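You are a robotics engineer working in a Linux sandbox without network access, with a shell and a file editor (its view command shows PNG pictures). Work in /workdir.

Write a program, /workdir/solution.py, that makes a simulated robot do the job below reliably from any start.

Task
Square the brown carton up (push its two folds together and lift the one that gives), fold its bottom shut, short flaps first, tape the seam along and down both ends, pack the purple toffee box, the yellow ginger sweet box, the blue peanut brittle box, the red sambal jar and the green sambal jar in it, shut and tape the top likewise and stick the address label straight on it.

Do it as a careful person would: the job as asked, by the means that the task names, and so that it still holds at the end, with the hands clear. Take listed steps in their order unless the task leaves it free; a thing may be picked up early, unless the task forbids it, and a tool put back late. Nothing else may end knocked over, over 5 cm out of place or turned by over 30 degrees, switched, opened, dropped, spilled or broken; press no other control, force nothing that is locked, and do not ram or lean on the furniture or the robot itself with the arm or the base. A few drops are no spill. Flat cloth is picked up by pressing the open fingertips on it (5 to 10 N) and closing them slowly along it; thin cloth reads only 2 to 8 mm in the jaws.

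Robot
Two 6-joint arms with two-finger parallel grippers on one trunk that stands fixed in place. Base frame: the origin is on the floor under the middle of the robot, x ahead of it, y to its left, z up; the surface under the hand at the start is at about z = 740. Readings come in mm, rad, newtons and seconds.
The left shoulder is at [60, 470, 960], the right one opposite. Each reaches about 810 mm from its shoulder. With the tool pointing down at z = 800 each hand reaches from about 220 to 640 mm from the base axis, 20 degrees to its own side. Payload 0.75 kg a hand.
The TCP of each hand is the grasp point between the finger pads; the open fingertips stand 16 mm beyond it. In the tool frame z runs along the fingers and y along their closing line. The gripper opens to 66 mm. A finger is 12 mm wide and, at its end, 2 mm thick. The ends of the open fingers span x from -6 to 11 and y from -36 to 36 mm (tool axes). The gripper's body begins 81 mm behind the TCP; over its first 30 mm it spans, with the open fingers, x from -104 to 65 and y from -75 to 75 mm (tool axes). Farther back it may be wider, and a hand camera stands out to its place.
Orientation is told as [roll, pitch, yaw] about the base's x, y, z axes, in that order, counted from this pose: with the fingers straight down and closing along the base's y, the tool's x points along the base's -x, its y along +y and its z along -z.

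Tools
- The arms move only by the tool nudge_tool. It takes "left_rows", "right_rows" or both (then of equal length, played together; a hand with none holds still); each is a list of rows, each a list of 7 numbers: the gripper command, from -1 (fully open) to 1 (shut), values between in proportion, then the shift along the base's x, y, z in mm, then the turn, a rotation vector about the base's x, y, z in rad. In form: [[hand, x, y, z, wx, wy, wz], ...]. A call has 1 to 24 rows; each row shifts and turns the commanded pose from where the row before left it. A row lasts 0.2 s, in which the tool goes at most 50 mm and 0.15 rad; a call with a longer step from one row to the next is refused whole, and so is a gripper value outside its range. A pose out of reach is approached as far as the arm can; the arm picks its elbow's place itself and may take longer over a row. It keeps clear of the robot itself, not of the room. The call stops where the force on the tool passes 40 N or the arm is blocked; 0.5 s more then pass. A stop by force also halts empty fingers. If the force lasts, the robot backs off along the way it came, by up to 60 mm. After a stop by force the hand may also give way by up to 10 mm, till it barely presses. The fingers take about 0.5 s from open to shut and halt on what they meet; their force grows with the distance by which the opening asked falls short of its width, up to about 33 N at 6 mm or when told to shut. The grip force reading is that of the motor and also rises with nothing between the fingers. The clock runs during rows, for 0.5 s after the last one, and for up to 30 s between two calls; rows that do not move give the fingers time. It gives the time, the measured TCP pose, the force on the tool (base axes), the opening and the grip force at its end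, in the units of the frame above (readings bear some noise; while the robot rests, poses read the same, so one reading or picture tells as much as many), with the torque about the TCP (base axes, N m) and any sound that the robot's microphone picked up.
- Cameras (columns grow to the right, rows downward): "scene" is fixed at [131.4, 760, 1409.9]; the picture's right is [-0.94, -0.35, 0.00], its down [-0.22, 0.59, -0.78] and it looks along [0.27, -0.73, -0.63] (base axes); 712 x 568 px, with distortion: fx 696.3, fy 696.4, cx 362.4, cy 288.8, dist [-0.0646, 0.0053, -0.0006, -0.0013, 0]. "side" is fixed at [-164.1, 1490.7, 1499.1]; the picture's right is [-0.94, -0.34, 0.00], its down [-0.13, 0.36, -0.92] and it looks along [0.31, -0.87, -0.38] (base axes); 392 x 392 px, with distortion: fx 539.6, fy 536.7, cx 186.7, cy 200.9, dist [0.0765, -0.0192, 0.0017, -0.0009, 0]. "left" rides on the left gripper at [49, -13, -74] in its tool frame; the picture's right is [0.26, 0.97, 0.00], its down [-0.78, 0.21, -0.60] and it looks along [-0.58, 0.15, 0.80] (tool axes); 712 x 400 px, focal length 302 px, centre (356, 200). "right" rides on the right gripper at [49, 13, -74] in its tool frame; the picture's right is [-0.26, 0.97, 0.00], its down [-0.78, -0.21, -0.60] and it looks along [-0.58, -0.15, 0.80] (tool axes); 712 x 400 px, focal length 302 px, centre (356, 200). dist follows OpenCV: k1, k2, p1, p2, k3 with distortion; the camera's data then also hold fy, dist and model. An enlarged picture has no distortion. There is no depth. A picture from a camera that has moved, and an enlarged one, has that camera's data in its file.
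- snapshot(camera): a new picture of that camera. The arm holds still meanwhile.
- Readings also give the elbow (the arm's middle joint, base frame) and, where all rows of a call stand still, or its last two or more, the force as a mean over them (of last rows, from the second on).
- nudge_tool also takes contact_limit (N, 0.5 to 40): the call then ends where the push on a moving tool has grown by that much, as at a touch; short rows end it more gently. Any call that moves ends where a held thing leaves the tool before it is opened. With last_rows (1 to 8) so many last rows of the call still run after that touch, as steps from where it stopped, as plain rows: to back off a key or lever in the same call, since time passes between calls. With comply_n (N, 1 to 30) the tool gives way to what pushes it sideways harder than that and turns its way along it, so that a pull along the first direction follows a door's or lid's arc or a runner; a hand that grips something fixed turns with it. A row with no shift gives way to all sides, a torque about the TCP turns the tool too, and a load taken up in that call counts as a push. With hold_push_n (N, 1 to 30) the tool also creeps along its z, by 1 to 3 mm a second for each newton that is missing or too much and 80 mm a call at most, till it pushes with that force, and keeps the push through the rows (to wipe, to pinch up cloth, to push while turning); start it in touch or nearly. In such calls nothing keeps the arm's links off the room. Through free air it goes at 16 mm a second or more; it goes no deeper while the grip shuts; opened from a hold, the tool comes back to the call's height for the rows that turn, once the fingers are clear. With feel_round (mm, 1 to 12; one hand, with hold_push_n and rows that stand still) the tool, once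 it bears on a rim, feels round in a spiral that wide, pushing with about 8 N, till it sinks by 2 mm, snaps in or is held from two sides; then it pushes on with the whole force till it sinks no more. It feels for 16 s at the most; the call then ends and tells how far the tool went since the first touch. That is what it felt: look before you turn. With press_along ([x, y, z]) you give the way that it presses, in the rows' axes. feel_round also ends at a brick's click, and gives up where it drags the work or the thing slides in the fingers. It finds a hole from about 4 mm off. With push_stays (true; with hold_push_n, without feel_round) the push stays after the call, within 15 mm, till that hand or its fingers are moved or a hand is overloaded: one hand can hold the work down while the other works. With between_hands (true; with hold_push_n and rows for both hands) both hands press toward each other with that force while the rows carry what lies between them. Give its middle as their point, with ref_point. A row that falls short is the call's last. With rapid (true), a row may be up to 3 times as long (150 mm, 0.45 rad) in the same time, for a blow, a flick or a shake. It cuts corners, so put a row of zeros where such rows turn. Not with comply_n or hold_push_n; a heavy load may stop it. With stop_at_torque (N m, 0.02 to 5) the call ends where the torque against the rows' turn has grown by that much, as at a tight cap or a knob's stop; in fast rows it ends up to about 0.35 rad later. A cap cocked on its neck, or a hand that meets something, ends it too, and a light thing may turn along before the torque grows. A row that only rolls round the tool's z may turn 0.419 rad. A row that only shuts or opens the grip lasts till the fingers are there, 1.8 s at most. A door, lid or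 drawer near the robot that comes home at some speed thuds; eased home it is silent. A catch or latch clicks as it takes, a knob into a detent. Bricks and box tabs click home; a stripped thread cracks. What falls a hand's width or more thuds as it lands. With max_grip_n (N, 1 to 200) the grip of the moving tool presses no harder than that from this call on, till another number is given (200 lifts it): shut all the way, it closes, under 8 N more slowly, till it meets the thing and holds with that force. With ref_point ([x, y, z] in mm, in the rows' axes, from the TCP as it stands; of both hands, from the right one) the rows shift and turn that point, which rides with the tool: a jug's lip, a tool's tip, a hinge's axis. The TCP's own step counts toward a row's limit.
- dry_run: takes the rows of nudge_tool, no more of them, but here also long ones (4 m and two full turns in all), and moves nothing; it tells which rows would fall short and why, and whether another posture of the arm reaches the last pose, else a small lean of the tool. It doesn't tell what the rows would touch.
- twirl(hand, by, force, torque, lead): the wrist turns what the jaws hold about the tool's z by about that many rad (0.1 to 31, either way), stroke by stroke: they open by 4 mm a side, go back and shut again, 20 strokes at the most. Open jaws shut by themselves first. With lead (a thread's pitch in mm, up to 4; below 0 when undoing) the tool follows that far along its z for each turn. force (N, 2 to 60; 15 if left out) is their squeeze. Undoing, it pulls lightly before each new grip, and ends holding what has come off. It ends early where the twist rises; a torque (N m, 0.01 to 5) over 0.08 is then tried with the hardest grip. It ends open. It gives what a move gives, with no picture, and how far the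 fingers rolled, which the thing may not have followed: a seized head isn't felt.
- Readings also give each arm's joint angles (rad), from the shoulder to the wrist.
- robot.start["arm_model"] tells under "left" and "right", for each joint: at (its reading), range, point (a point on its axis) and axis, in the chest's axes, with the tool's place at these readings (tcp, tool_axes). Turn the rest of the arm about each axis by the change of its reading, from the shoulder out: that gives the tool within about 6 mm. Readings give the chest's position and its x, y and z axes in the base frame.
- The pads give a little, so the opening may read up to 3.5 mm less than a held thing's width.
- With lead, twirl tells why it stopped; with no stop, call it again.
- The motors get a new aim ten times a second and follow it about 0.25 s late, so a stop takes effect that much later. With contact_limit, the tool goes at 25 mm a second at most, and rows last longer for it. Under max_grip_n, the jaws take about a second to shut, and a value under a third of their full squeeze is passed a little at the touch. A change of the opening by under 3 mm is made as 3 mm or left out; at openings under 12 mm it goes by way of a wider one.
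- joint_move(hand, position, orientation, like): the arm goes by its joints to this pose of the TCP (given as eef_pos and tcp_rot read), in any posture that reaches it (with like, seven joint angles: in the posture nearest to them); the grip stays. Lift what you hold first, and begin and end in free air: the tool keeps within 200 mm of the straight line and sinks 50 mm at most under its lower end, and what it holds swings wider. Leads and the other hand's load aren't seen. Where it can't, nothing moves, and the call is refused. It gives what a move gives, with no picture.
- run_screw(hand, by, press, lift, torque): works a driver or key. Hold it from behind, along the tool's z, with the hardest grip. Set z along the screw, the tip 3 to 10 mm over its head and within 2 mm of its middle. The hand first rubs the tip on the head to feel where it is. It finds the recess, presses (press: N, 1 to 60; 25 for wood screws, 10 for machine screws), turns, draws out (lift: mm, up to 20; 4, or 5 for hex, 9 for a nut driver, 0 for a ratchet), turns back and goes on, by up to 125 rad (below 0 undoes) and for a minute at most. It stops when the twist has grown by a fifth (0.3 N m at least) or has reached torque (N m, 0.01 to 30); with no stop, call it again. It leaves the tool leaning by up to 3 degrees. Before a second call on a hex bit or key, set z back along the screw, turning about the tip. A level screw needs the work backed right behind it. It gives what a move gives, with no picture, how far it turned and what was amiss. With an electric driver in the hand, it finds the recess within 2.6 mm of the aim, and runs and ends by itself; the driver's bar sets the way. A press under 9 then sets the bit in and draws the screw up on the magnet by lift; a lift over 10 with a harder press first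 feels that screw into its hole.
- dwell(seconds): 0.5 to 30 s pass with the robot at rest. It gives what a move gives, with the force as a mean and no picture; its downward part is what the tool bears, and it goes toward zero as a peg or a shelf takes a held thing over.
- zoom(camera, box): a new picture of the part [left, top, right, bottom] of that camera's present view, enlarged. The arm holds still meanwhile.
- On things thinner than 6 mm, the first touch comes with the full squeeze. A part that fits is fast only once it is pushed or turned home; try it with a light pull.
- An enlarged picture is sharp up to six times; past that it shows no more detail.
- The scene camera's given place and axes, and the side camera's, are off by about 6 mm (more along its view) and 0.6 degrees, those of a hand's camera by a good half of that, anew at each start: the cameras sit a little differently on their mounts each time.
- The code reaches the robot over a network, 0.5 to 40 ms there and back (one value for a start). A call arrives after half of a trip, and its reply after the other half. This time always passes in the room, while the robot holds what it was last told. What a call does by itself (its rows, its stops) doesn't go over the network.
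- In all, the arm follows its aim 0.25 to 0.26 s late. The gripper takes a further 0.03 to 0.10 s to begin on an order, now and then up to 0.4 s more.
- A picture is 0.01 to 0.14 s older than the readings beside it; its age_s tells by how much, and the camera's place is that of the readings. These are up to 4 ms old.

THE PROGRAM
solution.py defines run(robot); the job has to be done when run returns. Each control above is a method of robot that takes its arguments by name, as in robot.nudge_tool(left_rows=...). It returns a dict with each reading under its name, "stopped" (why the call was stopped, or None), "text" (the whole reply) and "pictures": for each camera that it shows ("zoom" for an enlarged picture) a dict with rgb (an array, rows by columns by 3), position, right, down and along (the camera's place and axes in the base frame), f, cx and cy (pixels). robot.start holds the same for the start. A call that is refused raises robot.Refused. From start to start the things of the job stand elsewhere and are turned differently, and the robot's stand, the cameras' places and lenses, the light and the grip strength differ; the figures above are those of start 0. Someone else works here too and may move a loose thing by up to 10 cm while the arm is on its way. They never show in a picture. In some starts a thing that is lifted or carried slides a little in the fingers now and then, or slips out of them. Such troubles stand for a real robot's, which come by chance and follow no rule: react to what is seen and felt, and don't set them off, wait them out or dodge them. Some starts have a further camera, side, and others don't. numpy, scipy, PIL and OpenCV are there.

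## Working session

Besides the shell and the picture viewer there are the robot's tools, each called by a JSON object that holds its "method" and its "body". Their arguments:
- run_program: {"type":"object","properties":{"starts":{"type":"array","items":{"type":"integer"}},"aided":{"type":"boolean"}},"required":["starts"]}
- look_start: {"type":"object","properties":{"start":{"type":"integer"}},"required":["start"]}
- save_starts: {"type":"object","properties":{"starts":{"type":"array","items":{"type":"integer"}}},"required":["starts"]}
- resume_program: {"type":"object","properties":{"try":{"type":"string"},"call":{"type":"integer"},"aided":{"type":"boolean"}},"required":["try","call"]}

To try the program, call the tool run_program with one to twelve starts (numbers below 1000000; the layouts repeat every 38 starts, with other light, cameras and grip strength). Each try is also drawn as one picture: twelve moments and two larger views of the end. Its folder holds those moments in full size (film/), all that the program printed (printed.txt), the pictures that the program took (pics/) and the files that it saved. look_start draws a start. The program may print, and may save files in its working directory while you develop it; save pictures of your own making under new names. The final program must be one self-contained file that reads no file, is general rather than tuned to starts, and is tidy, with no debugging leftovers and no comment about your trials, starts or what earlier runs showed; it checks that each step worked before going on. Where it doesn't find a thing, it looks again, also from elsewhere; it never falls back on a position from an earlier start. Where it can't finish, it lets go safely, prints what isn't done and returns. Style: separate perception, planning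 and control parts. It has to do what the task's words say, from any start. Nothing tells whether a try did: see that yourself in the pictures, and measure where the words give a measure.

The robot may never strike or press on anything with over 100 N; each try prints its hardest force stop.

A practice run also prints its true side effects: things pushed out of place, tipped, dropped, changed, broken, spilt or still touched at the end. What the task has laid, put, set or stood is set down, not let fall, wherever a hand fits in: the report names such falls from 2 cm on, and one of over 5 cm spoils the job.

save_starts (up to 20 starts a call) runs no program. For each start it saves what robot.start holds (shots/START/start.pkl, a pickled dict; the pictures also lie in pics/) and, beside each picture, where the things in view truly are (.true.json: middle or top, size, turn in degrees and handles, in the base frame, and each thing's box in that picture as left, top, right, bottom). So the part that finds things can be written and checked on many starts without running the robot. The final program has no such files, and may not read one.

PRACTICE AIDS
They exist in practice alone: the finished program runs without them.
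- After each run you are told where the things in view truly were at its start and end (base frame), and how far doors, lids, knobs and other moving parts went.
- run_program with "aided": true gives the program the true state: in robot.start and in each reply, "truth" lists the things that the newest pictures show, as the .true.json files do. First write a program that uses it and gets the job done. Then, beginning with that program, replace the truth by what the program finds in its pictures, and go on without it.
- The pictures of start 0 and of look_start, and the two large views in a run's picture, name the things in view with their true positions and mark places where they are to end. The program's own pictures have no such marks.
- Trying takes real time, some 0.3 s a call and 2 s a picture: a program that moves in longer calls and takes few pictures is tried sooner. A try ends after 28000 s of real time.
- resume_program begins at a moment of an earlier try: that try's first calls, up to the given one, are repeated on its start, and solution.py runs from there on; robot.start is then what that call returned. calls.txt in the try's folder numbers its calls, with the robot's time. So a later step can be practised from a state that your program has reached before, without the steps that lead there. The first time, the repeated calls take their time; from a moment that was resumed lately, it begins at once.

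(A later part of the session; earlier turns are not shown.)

View /workdir/dev/m0.png

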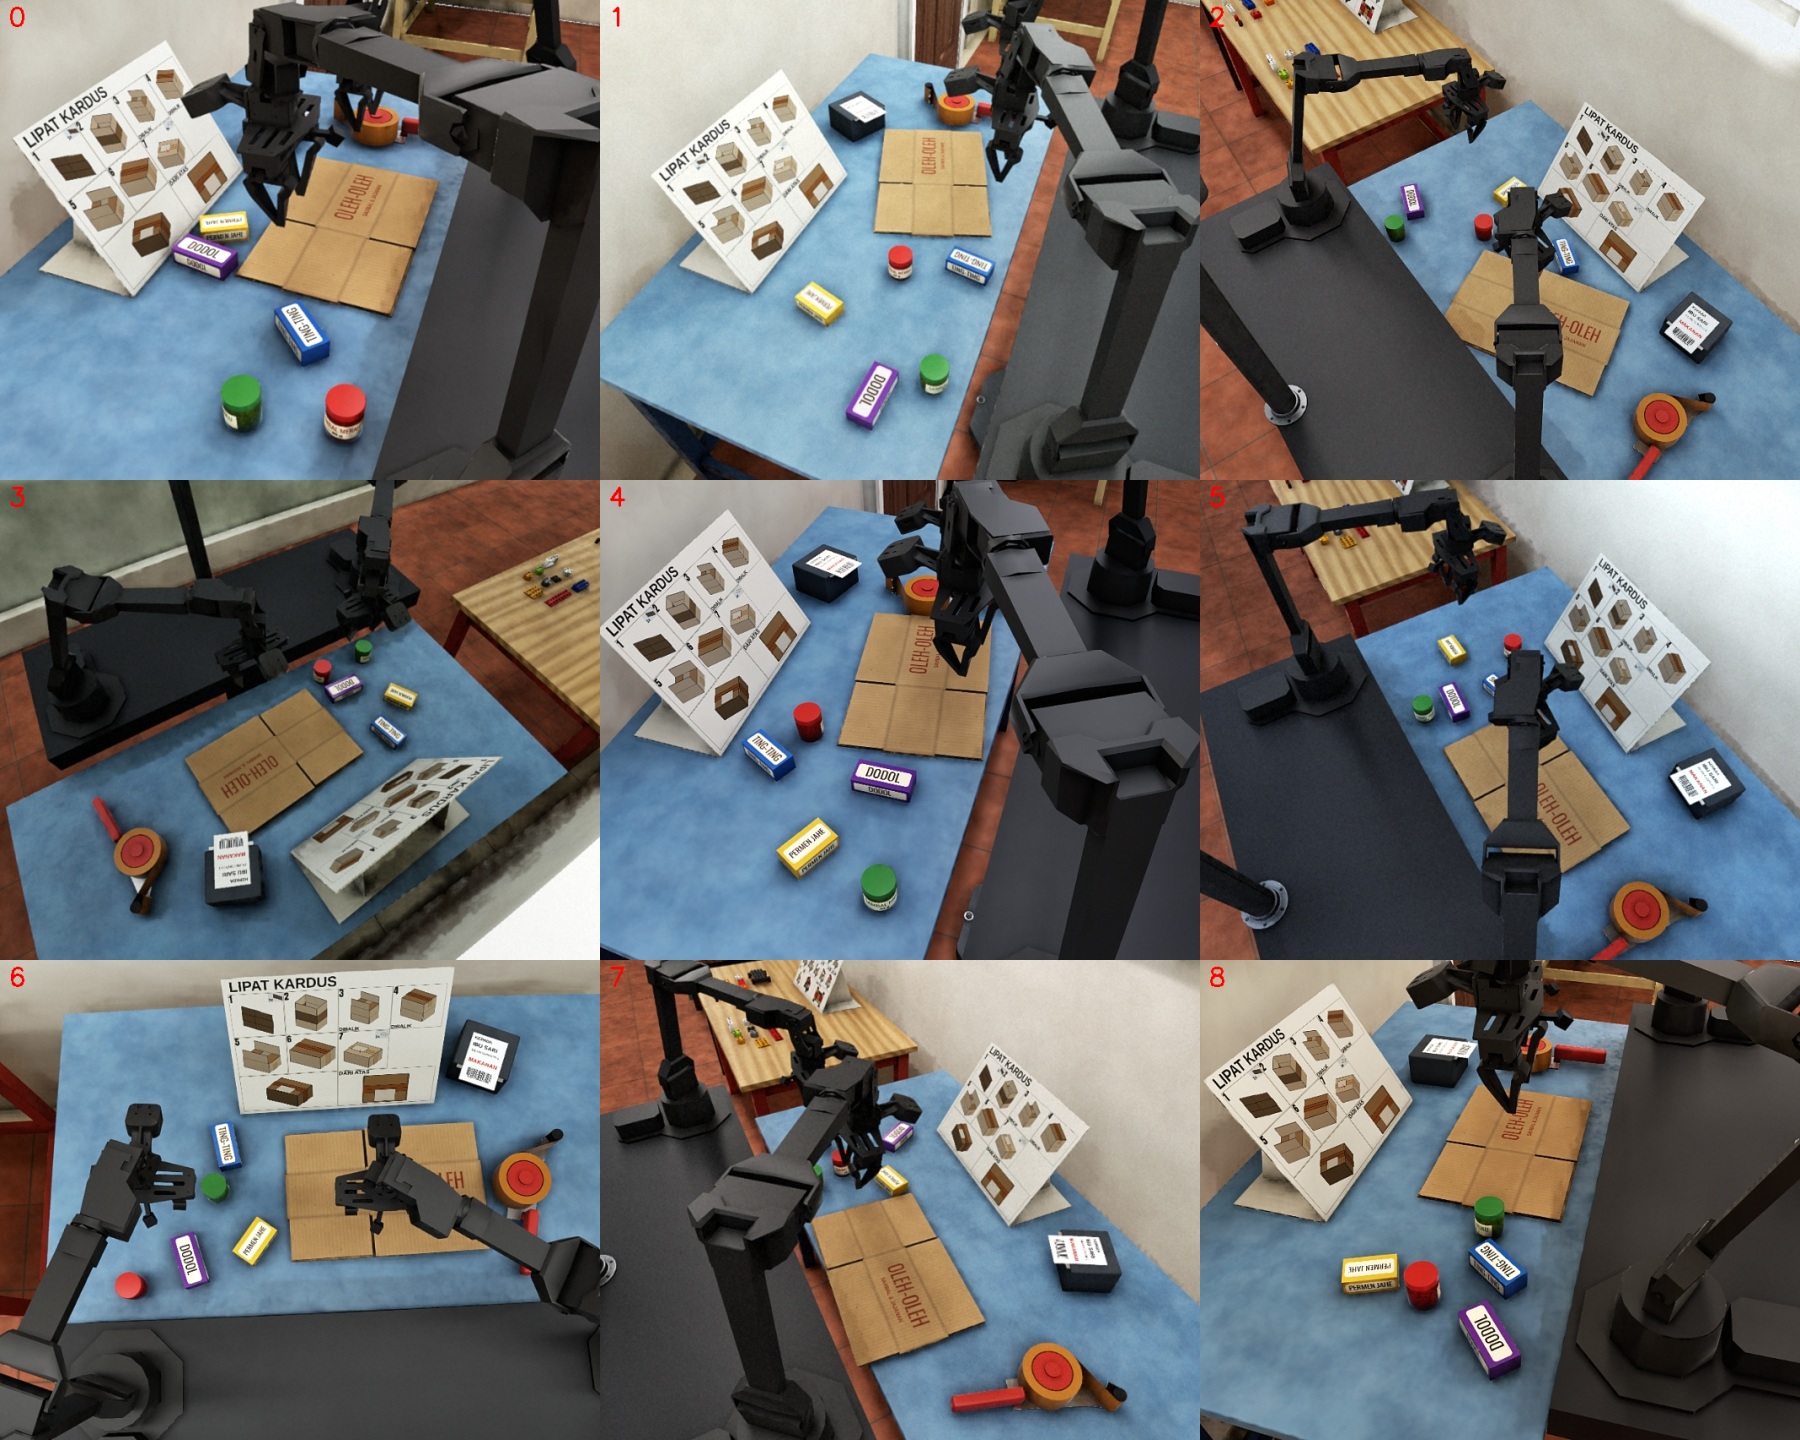

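```bash
cd /workdir; python3 - <<'E'
import json,glob
for s in (13,24,32):
    th={}
    for f in glob.glob(f'shots/{s}/pics/*.true.json'):
        for t in json.load(open(f))['things']: th[t['name']]=t
    for n,t in th.items():
        if s==13 or 'gun' in n: print(s,t)
E
```

```text
13 {'name': 'brown carton', 'centre': [359.0, -17.0, 742.0], 'size': [240.0, 101.0, 4.0], 'yaw': -79.0, 'tilt': 0, 'foot_top_z': [740.0, 743.0], 'box': [265, 0, 270, 38]}
13 {'name': 'purple toffee box', 'centre': [266.0, 333.0, 756.0], 'size': [105.0, 48.0, 32.0], 'yaw': 169.0, 'tilt': 0, 'foot_top_z': [740.0, 772.0], 'box': [462, 0, 557, 62]}
13 {'name': 'brown carton inside', 'top': [316.0, -26.0, 828.0], 'size': [228.0, 158.0], 'yaw': -79.0}
13 {'name': 'yellow ginger sweet box', 'centre': [445.0, 317.0, 755.0], 'size': [85.0, 50.0, 30.0], 'yaw': 28.0, 'tilt': 0, 'foot_top_z': [740.0, 770.0], 'box': [399, 112, 446, 189]}
13 {'name': 'blue peanut brittle box', 'centre': [545.0, -91.0, 757.0], 'size': [95.0, 45.0, 35.0], 'yaw': -72.0, 'tilt': 0, 'foot_top_z': [740.0, 775.0], 'box': [0, 92, 118, 129]}
13 {'name': 'red sambal jar', 'centre': [485.0, 196.0, 770.0], 'size': [51.0, 51.0, 60.0], 'yaw': 5.0, 'tilt': 0, 'foot_top_z': [740.0, 800.0], 'box': [293, 127, 340, 185]}
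13 {'name': 'green sambal jar', 'centre': [251.0, 209.0, 770.0], 'size': [51.0, 51.0, 60.0], 'yaw': -152.0, 'tilt': 0, 'foot_top_z': [740.0, 800.0]}
13 {'name': 'address label', 'centre': [588.0, -410.0, 815.0], 'size': [76.0, 114.0, 0.0], 'yaw': -89.0, 'tilt': 0, 'foot_top_z': [814.0, 816.0]}
13 {'name': 'red tape gun', 'centre': [367.0, -561.0, 769.0], 'size': [307.0, 125.0, 58.0], 'yaw': -12.0, 'tilt': 0, 'foot_top_z': [740.0, 798.0], 'handles': [[272.0, -558.0, 769.0]]}
13 {'name': 'brown carton left top flap', 'centre': [441.0, 34.0, 749.0], 'handles': [[475.0, 41.0, 749.0]], 'moves': 'turns', 'axis': [-0.19, 0.98, -0.03], 'pivot': [399.0, 26.0, 749.0], 'now': 0.0, 'shut_open': [90.0, 0.0], 'box': [90, 3, 266, 114]}
13 {'name': 'brown carton left wall', 'centre': [353.0, 17.0, 749.0], 'moves': 'turns', 'axis': [-0.98, -0.19, 0.0], 'pivot': [369.0, -66.0, 750.0], 'now': 2.0, 'shut_open': [90.0, 0.0], 'box': [86, 0, 269, 34]}
13 {'name': 'brown carton front top flap', 'centre': [452.0, 0.0, 742.0], 'handles': [[486.0, 7.0, 742.0]], 'moves': 'turns', 'axis': [0.19, -0.98, 0.0], 'pivot': [409.0, -8.0, 742.0], 'now': 0.0, 'shut_open': [90.0, 0.0], 'box': [87, 6, 267, 117]}
13 {'name': 'brown carton left bottom flap', 'centre': [264.0, 0.0, 749.0], 'handles': [[235.0, -33.0, 750.0]], 'moves': 'turns', 'axis': [0.19, -0.98, 0.03], 'pivot': [307.0, 8.0, 749.0], 'now': 0.0, 'shut_open': [90.0, 0.0]}
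13 {'name': 'brown carton front bottom flap', 'centre': [267.0, -35.0, 742.0], 'handles': [[226.0, -3.0, 742.0]], 'moves': 'turns', 'axis': [-0.19, 0.98, 0.0], 'pivot': [310.0, -27.0, 742.0], 'now': 0.0, 'shut_open': [90.0, 0.0]}
13 {'name': 'carton leaflet', 'centre': [714.0, 31.0, 873.0], 'size': [420.0, 193.0, 265.0], 'yaw': -95.0, 'tilt': 0, 'foot_top_z': [740.0, 1005.0], 'box': [0, 205, 326, 400]}
13 {'name': 'label feeder', 'centre': [614.0, -409.0, 777.0], 'size': [120.0, 118.0, 75.0], 'yaw': -89.0, 'tilt': 0, 'foot_top_z': [740.0, 815.0]}
24 {'name': 'red tape gun', 'centre': [496.0, -403.0, 769.0], 'size': [307.0, 125.0, 58.0], 'yaw': -9.0, 'tilt': 0, 'foot_top_z': [740.0, 798.0], 'handles': [[401.0, -405.0, 769.0]]}
32 {'name': 'red tape gun', 'centre': [429.0, -476.0, 769.0], 'size': [307.0, 125.0, 58.0], 'yaw': 29.0, 'tilt': 0, 'foot_top_z': [740.0, 798.0], 'handles': [[356.0, -537.0, 769.0]]}
```

View /workdir/dev/m1.png

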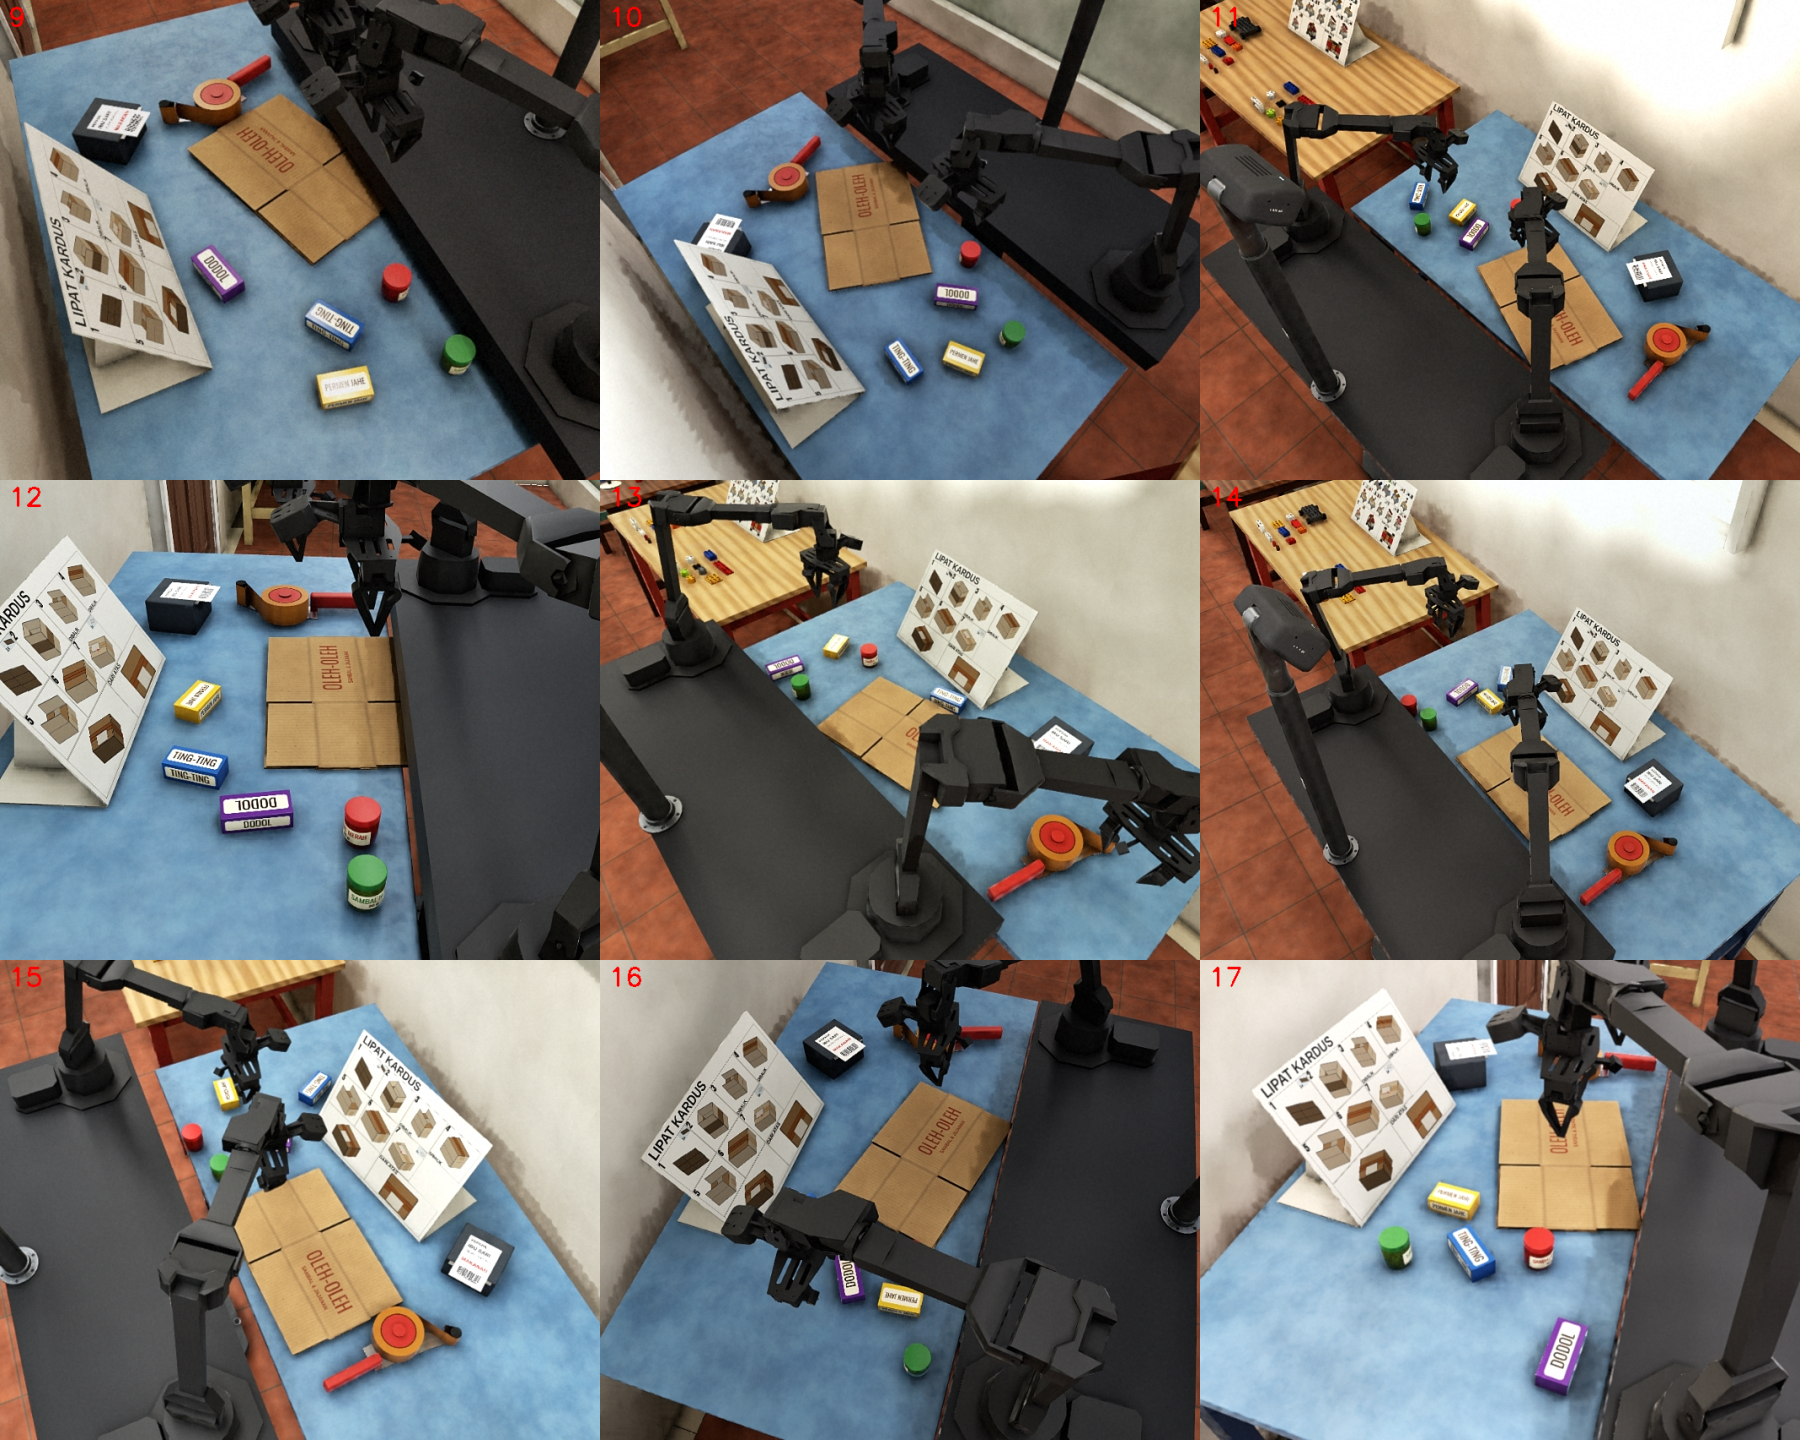

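```bash
cd /workdir; cat > solution.py <<'E'
import numpy as np, os, time, sys
def run(robot):
    print(os.getcwd(), os.listdir('.'), __file__ if '__file__' in globals() else None)
    print([a for a in dir(robot) if not a.startswith('_')])
    for t in robot.start.get('truth',[]): print(t)
    for box in ([255,5,545,190],[260,40,400,130],[400,30,540,120],[265,100,405,190],[390,100,530,190],[520,60,620,170],[560,180,712,390],[330,180,590,365]):
        r=robot.zoom(camera='scene',box=box)
        print({k:(v if k!='rgb' else v.shape) for k,v in r['pictures']['zoom'].items()}, list(r.keys()))
    r=robot.nudge_tool(left_rows=[[-1,0,0,10,0,0,0]])
    print(r['text']); print(list(r.keys()), list(r['pictures'].keys()))
    r=robot.dry_run(left_rows=[[-1,0,0,-200,0,0,0],[-1,400,0,0,0,0,0]])
    print(r['text']); print(list(r.keys()))
    r=robot.snapshot(camera='left')
    print(r['text']); print(list(r.keys()))
E
```

```text
(no output)
```

{"method": "run_program", "body": {"starts": [6], "aided": true}}

```text
start 6: the program ran to its end; ended at 1 s after 11 calls; force stops 0; side effects: none; picture: runs/004_start6/film.png
truly, at the start (base frame, mm): brown carton middle [424.0, 54.0, 742.0], turned -89.0 degrees; purple toffee box middle [296.0, 373.0, 756.0], turned -163.0 degrees; brown carton inside top [379.0, 53.0, 828.0], turned -89.0 degrees; yellow ginger sweet box middle [328.0, 241.0, 755.0], turned -37.0 degrees; blue peanut brittle box middle [533.0, 297.0, 757.0], turned -169.0 degrees; red sambal jar middle [247.0, 484.0, 770.0], turned 144.0 degrees; green sambal jar middle [438.0, 317.0, 770.0], turned 94.0 degrees; address label middle [676.0, -249.0, 815.0], turned -113.0 degrees; brown carton front bottom flap middle [330.0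, 52.0, 742.0], turned to 0.0 degrees (shut 90.0, open 0.0); brown carton left bottom flap middle [333.0, 88.0, 749.0], turned to 0.0 degrees (shut 90.0, open 0.0); brown carton left wall middle [423.0, 89.0, 749.0], turned to 2.0 degrees (shut 90.0, open 0.0); brown carton back bottom flap middle [333.0, -117.0, 752.0], turned to 0.0 degrees (shut 90.0, open 0.0); brown carton back wall middle [427.0, -116.0, 752.0], turned to 178.0 degrees (shut 90.0, open 0.0); brown carton left top flap middle [513.0, 91.0, 749.0], turned to 0.0 degrees (shut 90.0, open 0.0); brown carton front top flap middle [518.0, 56.0, 742.0], turned to 0.0 degrees (shut 90.0, open 0.0); brown carton back top flap middle [521.0, -114.0, 752.0], turned to 0.0 degrees (shut 90.0, open 0.0)
truly, at the end (base frame, mm): brown carton middle [424.0, 54.0, 742.0], turned -89.0 degrees; purple toffee box middle [296.0, 373.0, 756.0], turned -163.0 degrees; brown carton inside top [379.0, 53.0, 828.0], turned -89.0 degrees; yellow ginger sweet box middle [328.0, 241.0, 755.0], turned -37.0 degrees; blue peanut brittle box middle [533.0, 297.0, 757.0], turned -169.0 degrees; red sambal jar middle [247.0, 484.0, 770.0], turned 144.0 degrees; green sambal jar middle [438.0, 317.0, 770.0], turned 94.0 degrees; address label middle [676.0, -249.0, 815.0], turned -113.0 degrees; brown carton front bottom flap middle [330.0, 52.0, 742.0], turned to 0.0 degrees (shut 90.0, open 0.0); brown carton left bottom flap middle [333.0, 88.0, 749.0], turned to 0.0 degrees (shut 90.0, open 0.0); brown carton left wall middle [423.0, 89.0, 749.0], turned to 2.0 degrees (shut 90.0, open 0.0); brown carton back bottom flap middle [333.0, -117.0, 752.0], turned to 0.0 degrees (shut 90.0, open 0.0); brown carton back wall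 middle [427.0, -116.0, 752.0], turned to 178.0 degrees (shut 90.0, open 0.0); brown carton left top flap middle [513.0, 91.0, 749.0], turned to 0.0 degrees (shut 90.0, open 0.0); brown carton front top flap middle [518.0, 56.0, 742.0], turned to 0.0 degrees (shut 90.0, open 0.0); brown carton back top flap middle [521.0, -114.0, 752.0], turned to 0.0 degrees (shut 90.0, open 0.0)
truly, parts that move: brown carton front bottom flap turns from 90 (shut) to 0 (open) degrees: 0 at the start, 0 to 0 on the way, 0 at the end; brown carton left bottom flap turns from 90 (shut) to 0 (open) degrees: 0 at the start, 0 to 0 on the way, 0 at the end; brown carton left wall turns from 90 (shut) to 0 (open) degrees: 2 at the start, 2 to 2 on the way, 2 at the end; brown carton back bottom flap turns from 90 (shut) to 0 (open) degrees: 0 at the start, 0 to 0 on the way, 0 at the end; brown carton back wall turns from 90 (shut) to 0 (open) degrees: 178 at the start, 178 to 178 on the way, 178 at the end; brown carton left top flap turns from 90 (shut) to 0 (open) degrees: 0 at the start, 0 to 0 on the way, 0 at the end; brown carton front top flap turns from 90 (shut) to 0 (open) degrees: 0 at the start, 0 to 0 on the way, 0 at the end; brown carton back top flap turns from 90 (shut) to 0 (open) degrees: 0 at the start, 0 to 0 on the way, 0 at the end
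': array([-0.0432, -0.9991,  0.    ]), 'down': array([-0.9724,  0.042 , -0.2295]), 'along': array([ 0.2293, -0.0099, -0.9733]), 'f': 3329.2, 'cx': -704.3, 'cy': 1172.2, 'age_s': 0.035, 'rgb': (571, 712, 3)} ['stopped', 'text', '5.03 times; it has an f, cx and cy of its own', 'truth', 'pictures']
{'position': array([ 141.7,  144.2, 1865.2]), 'right': array([-0.0432, -0.9991,  0.    ]), 'down': array([-0.9724,  0.042 , -0.2295]), 'along': array([ 0.2293, -0.0099, -0.9733]), 'f': 1759.5, 'cx': -284.8, 'cy': 295.4, 'age_s': 0.032, 'rgb': (571, 712, 3)} ['stopped', 'text', '2.66 times; it has an f, cx and cy of its own', 'truth', 'pictures']
{'position': array([ 141.7,  144.2, 1865.2]), 'right': array([-0.0432, -0.9991,  0.    ]), 'down': array([-0.9724,  0.042 , -0.2295]), 'along': array([ 0.2293, -0.0099, -0.9733]), 'f': 1794.4, 'cx': 87.8, 'cy': 330.0, 'age_s': 0.018, 'rgb': (571, 712, 3)} ['stopped', 'text', '2.71 times; it has an f, cx and cy of its own', 'truth', 'pictures']
time: 1.0
left_eef_pos: [357.6, 377.3, 1005.2]
left_tcp_rot: [0.012, 0.033, -0.002]
left_contact_force: [-1.3, 0.0, -1.1]
left_wrist_torque: [-0.02, -0.05, 0.03]
left_grip_width: 65.9
left_finger_force: 0.0
left_joint angles: [0.304, -0.115, 0.0, 1.887, -0.002, 1.405, 0.302]
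left_elbow: [84.1, 462.9, 1265.3]
right_eef_pos: [350.7, 8.9, 962.4]
right_tcp_rot: [-0.021, 0.012, 0.009]
right_contact_force: [2.0, 3.0, 1.5]
right_wrist_torque: [-0.02, -0.01, 0.04]
right_grip_width: 65.9
right_finger_force: 0.1
right_joint angles: [1.025, 0.895, 0.0, 0.471, 0.0, 1.801, 1.016]
right_elbow: [201.1, -237.9, 1101.1]
left joints allow a turn about the tool's z of: [3.316, -2.618]
chest position: [0.2, -0.1, 960.1]
chest axes: [[1.0, 0.0, 0.0], [0.0, 1.0, 0.0], [0.0, 0.0, 1.0]]
['stopped', 'text', 'time', 'left_eef_pos', 'left_tcp_rot', 'left_contact_force', 'left_wrist_torque', 'left_grip_width', 'left_finger_force', 'left_joint angles', 'left_elbow', 'right_eef_pos', 'right_tcp_rot', 'right_contact_force', 'right_wrist_torque', 'right_grip_width', 'right_finger_force', 'right_joint angles', 'right_elbow', "left joints allow a turn about the tool's z of", 'chest position', 'chest axes', 'truth', 'pictures'] []
left hand would fall short: row 2 (row 2: joint 2 at its end (1 is at the shoulder); short by 106.0 mm and 0.0 rad; no clear posture reaches the last pose from here)
['stopped', 'text', 'left hand would fall short', 'truth', 'pictures']
taken
['stopped', 'text', 'taken', 'truth', 'pictures']
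```

```bash
cd /workdir; ls -R runs/004_start6 | head -60; head -c 1500 runs/004_start6/printed.txt; cat runs/004_start6/calls.txt
```

```text
runs/004_start6:
calls.txt
film
film.png
pics
printed.txt
solution.py

runs/004_start6/film:
00_0s.png
01_0s.png
02_0s.png
03_0s.png
04_0s.png
05_0s.png
06_1s.png
07_1s.png
08_1s.png
09_1s.png
10_1s.png
11_1s.png

runs/004_start6/pics:
000_left.json
000_left.png
000_right.json
000_right.png
000_scene.json
000_scene.png
000_side.json
000_side.png
001_zoom.json
001_zoom.png
002_zoom.json
002_zoom.png
003_zoom.json
003_zoom.png
004_zoom.json
004_zoom.png
005_zoom.json
005_zoom.png
006_zoom.json
006_zoom.png
007_zoom.json
007_zoom.png
008_zoom.json
008_zoom.png
011_left.json
011_left.png
/workdir/runs/004_start6 ['.link', 'solution.py', 'printed.txt', 'pics'] solution.py
['Refused', 'start']
{'name': 'brown carton', 'centre': [424.0, 54.0, 742.0], 'size': [240.0, 101.0, 4.0], 'yaw': -89.0, 'tilt': 0, 'foot_top_z': [740.0, 743.0]}
{'name': 'purple toffee box', 'centre': [296.0, 373.0, 756.0], 'size': [105.0, 48.0, 32.0], 'yaw': -163.0, 'tilt': 0, 'foot_top_z': [740.0, 772.0]}
{'name': 'brown carton inside', 'top': [379.0, 53.0, 828.0], 'size': [228.0, 158.0], 'yaw': -89.0}
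{'name': 'yellow ginger sweet box', 'centre': [328.0, 241.0, 755.0], 'size': [85.0, 50.0, 30.0], 'yaw': -37.0, 'tilt': 0, 'foot_top_z': [740.0, 770.0]}
{'name': 'blue peanut brittle box', 'centre': [533.0, 297.0, 757.0], 'size': [95.0, 45.0, 35.0], 'yaw': -169.0, 'tilt': 0, 'foot_top_z': [740.0, 775.0]}
{'name': 'red sambal jar', 'centre': [247.0, 484.0, 770.0], 'size': [51.0, 51.0, 60.0], 'yaw': 144.0, 'tilt': 0, 'foot_top_z': [740.0, 800.0]}
{'name': 'green sambal jar', 'centre': [438.0, 317.0, 770.0], 'size': [51.0, 51.0, 60.0], 'yaw': 94.0, 'tilt': 0, 'foot_top_z': [740.0, 800.0]}
{'name': 'address label', 'centre': [676.0, -249.0, 815.0], 'size': [76.0, 114.0, 0.0], 'yaw': -113.0, 'tilt': 0, 'foot_top_z': [814.0, 816.0]}
{'name': 'brown carton front bottom flap', 'centre': [330.0, 52.0, 742.0], 'handles': [[294.0, 91.0, 742.0]], 'moves': 'turns', 'axis': [-0.02, 1.0, 0.0], 'pivot': [373.0, 53.0, 742.0], 'now': 0.0, 'shut_open': [90.0, 0.0]}
{'name': 'brown carton left bottom flap', 'cen1 0.1 s zoom
2 0.1 s zoom
3 0.1 s zoom
4 0.1 s zoom
5 0.2 s zoom
6 0.2 s zoom
7 0.2 s zoom
8 0.2 s zoom
9 1.0 s nudge_tool
10 1.0 s dry_run
11 1.0 s snapshot
```

```bash
cd /workdir; cat > dev/cat.py <<'E'
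import sys,cv2,numpy as np
# usage: cat.py out cols width files...
out=sys.argv[1];cols=int(sys.argv[2]);w=int(sys.argv[3]);fs=sys.argv[4:]
ims=[]
for f in fs:
    im=cv2.imread(f); im=cv2.resize(im,(w,int(im.shape[0]*w/im.shape[1])),interpolation=cv2.INTER_AREA if w<im.shape[1] else cv2.INTER_CUBIC)
    cv2.putText(im,f.split('/')[-1][:-4],(4,16),0,0.5,(0,0,0),3);cv2.putText(im,f.split('/')[-1][:-4],(4,16),0,0.5,(0,255,255),1)
    ims.append(im)
rows=[]
for i in range(0,len(ims),cols):
    r=ims[i:i+cols];h=max(x.shape[0] for x in r)
    r=[np.pad(x,((0,h-x.shape[0]),(0,0),(0,0))) for x in r]+[np.zeros((h,w,3),np.uint8)]*(cols-len(r))
    rows.append(np.hstack(r))
cv2.imwrite(out,np.vstack(rows))
E
python3 dev/cat.py dev/v.png 2 712 runs/004_start6/pics/00[2-5]_zoom.png;python3 dev/cat.py dev/v2.png 2 712 runs/004_start6/pics/00[1678]_zoom.png
```

```text
(no output)
```

View /workdir/dev/v.png

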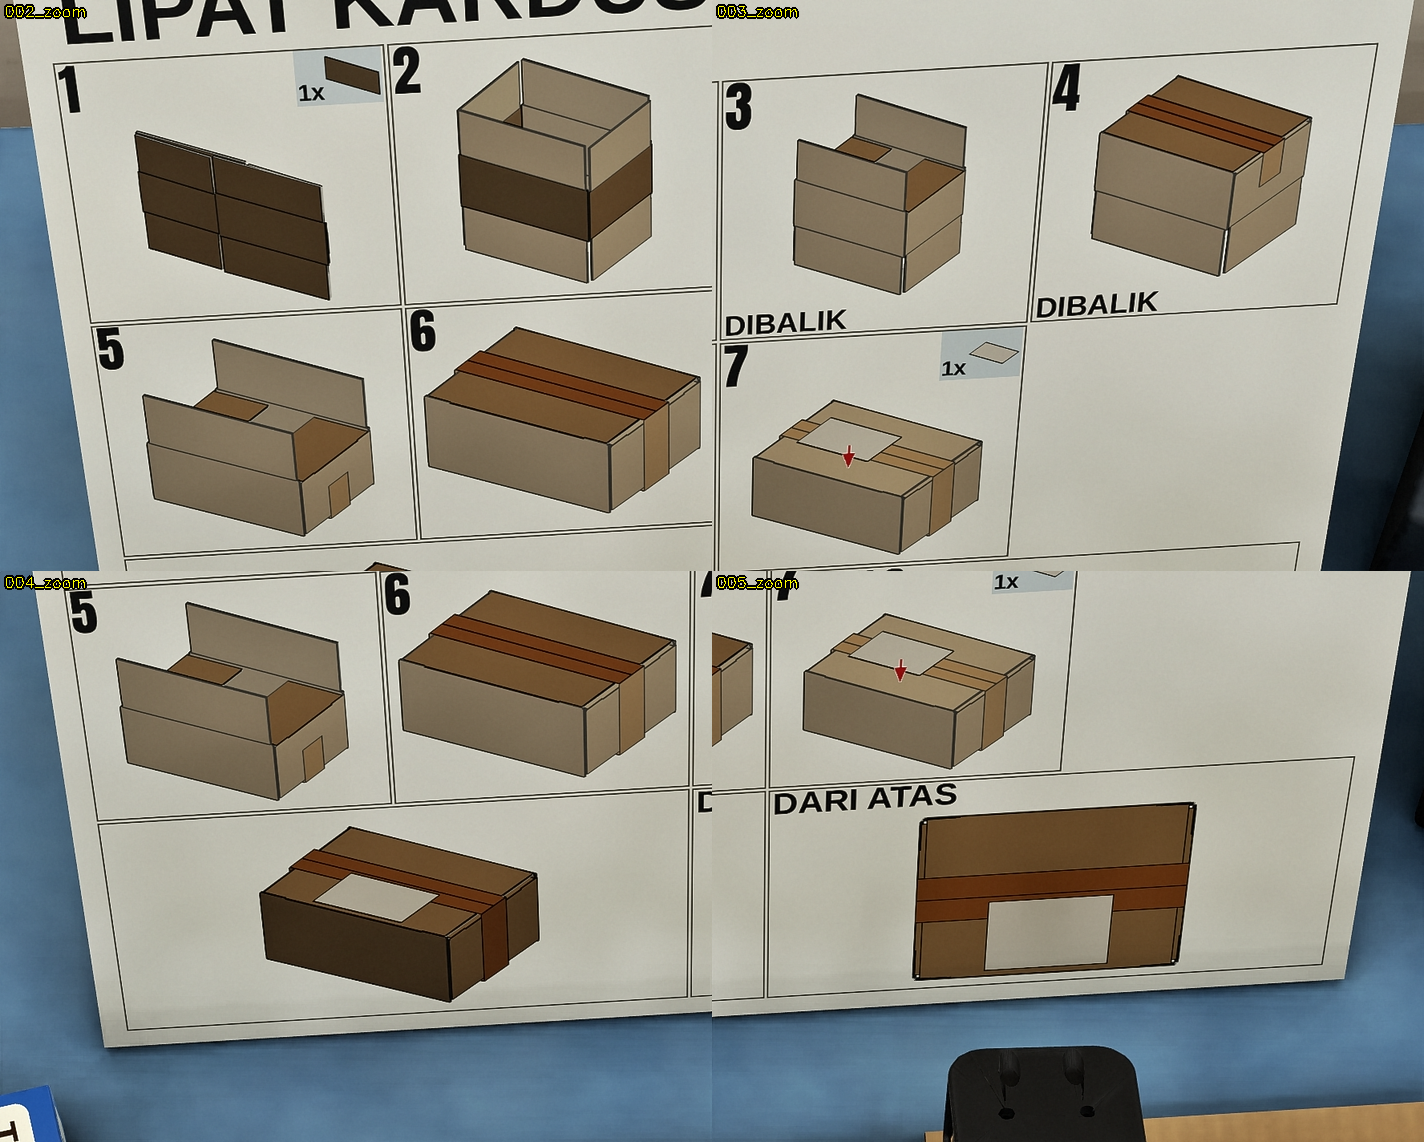

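View /workdir/dev/v2.png

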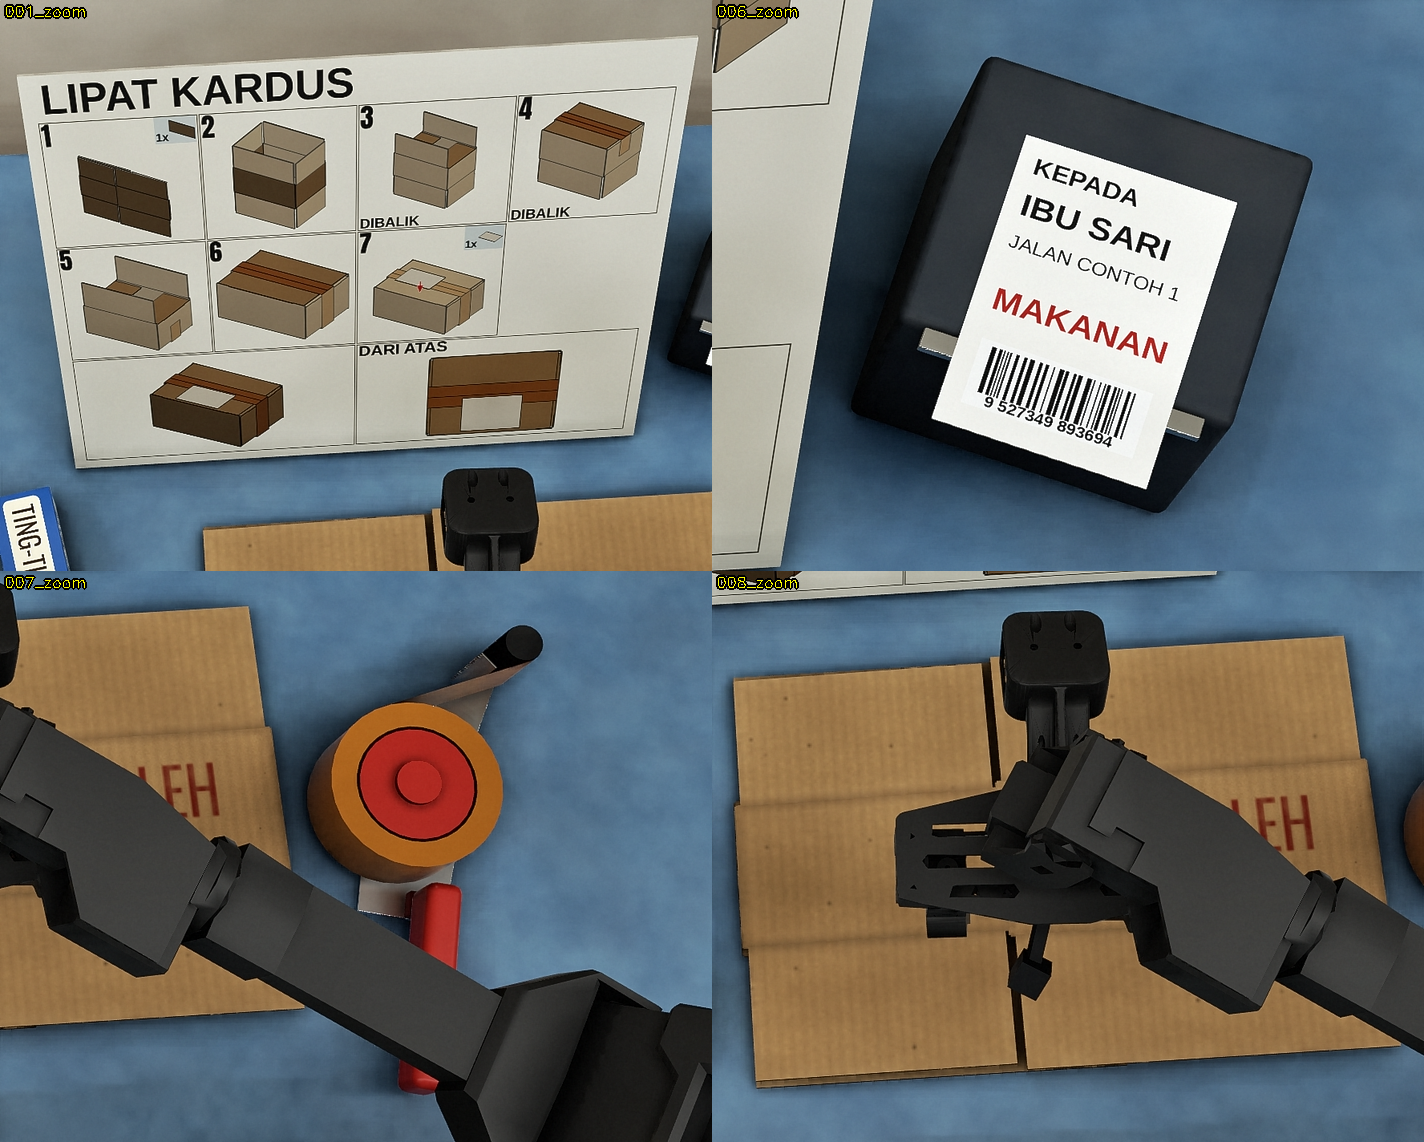

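```bash
cd /workdir; cat > dev/lib.py <<'E'
import numpy as np, cv2, json, os
from scipy.spatial.transform import Rotation as Rot
np.set_printoptions(precision=1,suppress=True,linewidth=160)
R0=np.diag([-1.,1,-1])
def A(*a): return np.array(a,float)
def unit(v): v=np.asarray(v,float); return v/np.linalg.norm(v)
def rv(v): return Rot.from_rotvec(np.asarray(v,float)).as_matrix()
def logR(R): return Rot.from_matrix(R).as_rotvec()
def Rx(a): return rv([a,0,0])
def Ry(a): return rv([0,a,0])
def Rz(a): return rv([0,0,a])
D=np.pi/180
def rpy2R(r): return Rot.from_euler('xyz',r).as_matrix()@R0
def R2rpy(R): return Rot.from_matrix(R@R0).as_euler('xyz')
def frame(z,y=None,x=None):
    z=unit(z)
    if y is not None:
        y=np.asarray(y,float); y=unit(y-z*(y@z)); x=np.cross(y,z)
    else:
        x=np.asarray(x,float); x=unit(x-z*(x@z)); y=np.cross(z,x)
    return np.column_stack([x,y,z])
SH={'left':A(60,470,960),'right':A(60,-470,960)}
SG={'left':-1,'right':1}
LU,LF,LT,OFF=305.9,300.,199.8,0.1965
LO=A(-3.054,-1.815,0.035,-3.054,-1.8326,-3.054);HI=A(3.054,1.2217,3.107,3.054,2.199,3.054)
def q6(q): q=np.asarray(q,float); return q[[0,1,3,4,5,6]] if len(q)==7 else q
def fk(h,q,full=False):
    q=q6(q);s=SG[h]
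    R1=Rz(s*q[0]);R2=R1@Ry(q[1]);e=SH[h]+R2@Ry(OFF)@A(0,0,LU)
    R3=R2@Ry(q[2]);w=e+R3@A(0,0,LF)
    R4=R3@Rz(s*q[3]);R5=R4@Ry(q[4]);R6=R5@Rz(s*q[5])
    p=w+R6@A(0,0,LT)
    if full: return p,R6,e,w,(R1,R2,R3,R4,R5)
    return p,R6
def ik(h,p,R):
    s=SG[h];w=p-R[:,2]*LT-SH[h]
    az=np.arctan2(w[1],w[0]);r=np.hypot(w[0],w[1]);d=np.linalg.norm(w)
    if d>LU+LF-0.01 or d<20: return []
    a=np.arctan2(r,w[2])-np.arccos((LU**2+d*d-LF**2)/(2*LU*d))
    b=np.arctan2(r-LU*np.sin(a),w[2]-LU*np.cos(a))
    if b<a: b+=2*np.pi
    q1=a-OFF;q2=b-q1
    M=(Rz(az)@Ry(b)).T@R
    out=[]
    for sg in (1,-1):
        q4=sg*np.arccos(np.clip(M[2,2],-1,1));q3=np.arctan2(sg*M[1,2],sg*M[0,2]);q5=np.arctan2(sg*M[2,1],-sg*M[2,0])
        out.append(A(s*az,q1,q2,s*q3,q4,s*q5))
    return out
def margin(q): return np.minimum(q-LO,HI-q).min()
class Bot:
    def __init__(s,robot,quiet=False):
        s.r=robot;s.last=robot.start;s.truth={};s.take(robot.start);s.quiet=quiet
        s.g={h:float(np.clip(1-2*s.w(h)/66,-1,1)) for h in SH}
        for h in SH:
            if s.last[h+'_finger_force']>3: s.g[h]=1.
        s.cmd={h:(s.p(h),s.R(h)) for h in SH}
        s.n=0
    def take(s,r):
        if 'left_eef_pos' in r: s.last=r
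        for t in r.get('truth',[]): s.truth[t['name']]=t
        return r
    def p(s,h): return A(*s.last[h+'_eef_pos'])
    def R(s,h): return rpy2R(s.last[h+'_tcp_rot'])
    def q(s,h): return q6(s.last[h+'_joint angles'])
    def F(s,h): return A(*s.last[h+'_contact_force'])
    def w(s,h): return s.last[h+'_grip_width']
    def show(s,tag='',hs=SH):
        o=f"{tag} t={s.last['time']:.1f}"
        for h in hs:
            o+=f" | {h[0]} p={s.p(h)} dp={s.p(h)-s.cmd[h][0]} dR={logR(s.R(h)@s.cmd[h][1].T)/D} F={s.F(h)} w={s.w(h):.1f}/{s.last[h+'_finger_force']:.0f}"
        if s.last['stopped']: o+=' STOP:'+str(s.last['stopped'])
        extra=[l for l in s.last['text'].split('\n') if not l.startswith(('time','left_','right_','chest','left joints','right joints'))]
        if extra: o+=' ## '+' / '.join(extra)
        print(o)
    def path(s,paths,step=25,astep=0.1,tag='',**kw):
        """paths: {hand:[(p,R,g)...]} equal length waypoint lists, absolute commanded poses"""
        n=len(next(iter(paths.values())));rows={h:[] for h in paths};cur=dict(s.cmd);poses={h:[] for h in paths}
        for i in range(n):
            k=1;seg={}
            for h in paths:
                w=paths[h][i];p=cur[h][0] if w[0] is None else np.asarray(w[0],float);R=cur[h][1] if w[1] is None else w[1]
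                if len(w)>2 and w[2] is not None: s.g[h]=w[2]
                seg[h]=(p-cur[h][0],logR(R@cur[h][1].T),p,R)
                k=max(k,int(np.ceil(np.linalg.norm(seg[h][0])/step-1e-6)),int(np.ceil(np.linalg.norm(seg[h][1])/astep-1e-6)))
            for h in paths:
                for j in range(k):
                    rows[h].append([float(s.g[h])]+list(seg[h][0]/k)+list(seg[h][1]/k))
                    poses[h].append((cur[h][0]+seg[h][0]*(j+1)/k,rv(seg[h][1]*(j+1)/k)@cur[h][1]))
                cur[h]=seg[h][2:]
        N=len(next(iter(rows.values())))
        for a in range(0,N,24):
            r=s.take(s.r.nudge_tool(**{h+'_rows':[[float(x) for x in y] for y in rows[h][a:a+24]] for h in rows},**kw))
            for h in rows: s.cmd[h]=poses[h][min(a+24,N)-1]
            if r['stopped']:
                if not s.quiet: s.show(tag,paths)
                for h in rows: s.cmd[h]=(s.p(h),s.R(h))
                return r
        if not s.quiet: s.show(tag,paths)
        return r
    def go(s,h,p=None,R=None,g=None,**kw): return s.path({h:[(p,R,g)]},**kw)
    def rel(s,h,d,R=None,g=None,**kw): return s.go(h,s.cmd[h][0]+np.asarray(d,float),R,g,**kw)
    def grip(s,h,g,**kw): return s.path({h:[(None,None,g)]*2},**kw)
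    def jm(s,h,p,R,like=None):
        kw={}
        if like is not None: kw['like']=[float(x) for x in np.insert(like,2,0)]
        r=s.take(s.r.joint_move(hand=h,position=[float(x) for x in p],orientation=[float(x) for x in R2rpy(R)],**kw));s.cmd[h]=(np.asarray(p,float),R)
        if not s.quiet: s.show('jm',[h])
        return r
    def snap(s,c):
        r=s.take(s.r.snapshot(camera=c));return r['pictures'][c]
    def zoom(s,c,box):
        r=s.take(s.r.zoom(camera=c,box=[float(b) for b in box]));return r['pictures']['zoom']
    def zoom_at(s,c,P,half,cam):
        u=project(cam,[P])[0];d=(np.asarray(P)-cam['position'])@cam['along'];k=half*cam['f']/d
        H,W=cam['rgb'].shape[:2];kx=min(k*W/H,W/2);k=min(k,H/2)
        x=np.clip(u[0],kx,W-kx);y=np.clip(u[1],k,H-k)
        return s.zoom(c,[x-kx,y-k,x+kx,y+k])
    def carton(s):
        T=s.truth;c=T['brown carton']
        print('   carton',c['centre'],c['yaw'],c['tilt'],' '.join(f"{n[13:].replace(' flap','').replace(' ','_')}={t['now']:.0f}" for n,t in T.items() if 'now' in t))
def project(c,P):
    P=np.asarray(P,float)-c['position'];x=P@c['right'];y=P@c['down'];z=P@c['along'];x=x/z;y=y/z
    if c.get('dist') is not None:
        k1,k2,p1,p2,k3=c['dist'];r2=x*x+y*y;k=1+k1*r2+k2*r2*r2+k3*r2**3
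        x,y=x*k+2*p1*x*y+p2*(r2+2*x*x),y*k+p1*(r2+2*y*y)+2*p2*x*y
    return np.stack([c['cx']+c['f']*x,c['cy']+c.get('fy',c['f'])*y],-1)
def rays(c,uv):
    uv=np.asarray(uv,float).reshape(-1,2);K=np.array([[c['f'],0,c['cx']],[0,c.get('fy',c['f']),c['cy']],[0,0,1]])
    xy=cv2.undistortPoints(uv[:,None],K,np.asarray(c['dist'],float) if c.get('dist') is not None else None)[:,0]
    return xy[:,:1]*c['right']+xy[:,1:]*c['down']+c['along']
def onplane(c,uv,z):
    d=rays(c,uv);return c['position']+d*((z-c['position'][2])/d[:,2])[:,None]
def loadpic(f):
    c={k:(np.array(v) if isinstance(v,list) else v) for k,v in json.load(open(f[:-4]+'.json')).items()};c['rgb']=cv2.imread(f)[:,:,::-1].copy();return c
E
python3 - <<'E'
import sys;sys.path.insert(0,'dev')
from lib import *
import pickle
np.set_printoptions(precision=3)
for s in (0,6,13):
    d=pickle.load(open(f'shots/{s}/start.pkl','rb'))
    for h in SH:
        m=d['arm_model'][h];p,R=fk(h,m['at']);print(p-A(*m['tcp'])-A(0,0,960),np.abs(R-np.array(m['tool_axes']).T).max(), ik(h,p,R)[0]-q6(m['at']), np.abs(R-rpy2R(d[h+'_tcp_rot'])).max())
    print(d['left_eef_pos'])
E
cat > solution.py <<'E'
import sys;sys.path.insert(0,'/workdir/dev')
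from lib import *
def run(robot):
    b=Bot(robot);b.show()
    cam=robot.start['pictures']['scene']
    b.go('right',A(330,-200,1100),Rz(0)@R0)
    print(b.truth.get('red tape gun'))
    G=A(430,-500,770)
    b.snap('scene')
    b.zoom_at('scene',G,130,cam)
    b.go('right',A(380,-480,950),R0);b.snap('right');print(b.truth.get('red tape gun'))
    b.go('right',A(400,-480,900),Ry(30*D)@R0);b.snap('right')
    b.go('right',A(500,-480,860),Ry(30*D)@R0);b.snap('right')
    b.go('right',A(520,-400,850),Rz(-90*D)@R0);b.snap('right')
    b.go('right',A(520,-420,820),Rz(-90*D)@Ry(-25*D)@R0);b.snap('right')
    b.go('right',A(450,-480,900),R0)
    b.go('right',A(520,-600,850),Rz(90*D)@R0);b.snap('right')
    b.go('right',A(520,-600,820),Rz(90*D)@Ry(-25*D)@R0);b.snap('right')
    for t in b.truth.values():
        if 'carton' not in t['name']: print(t)
E
```

```text
[-0.005 -0.084 -0.092] 0.0008883825266078789 [-0.  0.  0. -0.  0. -0.] 0.000579554989154696
[ 0.061  0.133 -0.095] 0.0008020017076889145 [ 0. -0.  0.  0. -0.  0.] 0.0008024590365404045
[348.7, 231.3, 1020.3]
[ 0.061 -0.115 -0.053] 0.0008784995135510921 [ 0. -0.  0.  0.  0.  0.] 0.0005681925982605474
[-0.067  0.097 -0.131] 0.0009787019149645228 [ 0. -0.  0.  0. -0.  0.] 0.0011375870163734328
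[359.3, 376.3, 1000.6]
[ 0.034 -0.093 -0.138] 0.0008484528156794159 [ 0. -0. -0.  0.  0.  0.] 0.0010513807909952703
[ 0.081 -0.119 -0.012] 0.0008573064446244956 [ 0. -0. -0.  0.  0. -0.] 0.0022082289987883624
[369.5, 195.0, 1023.9]
```

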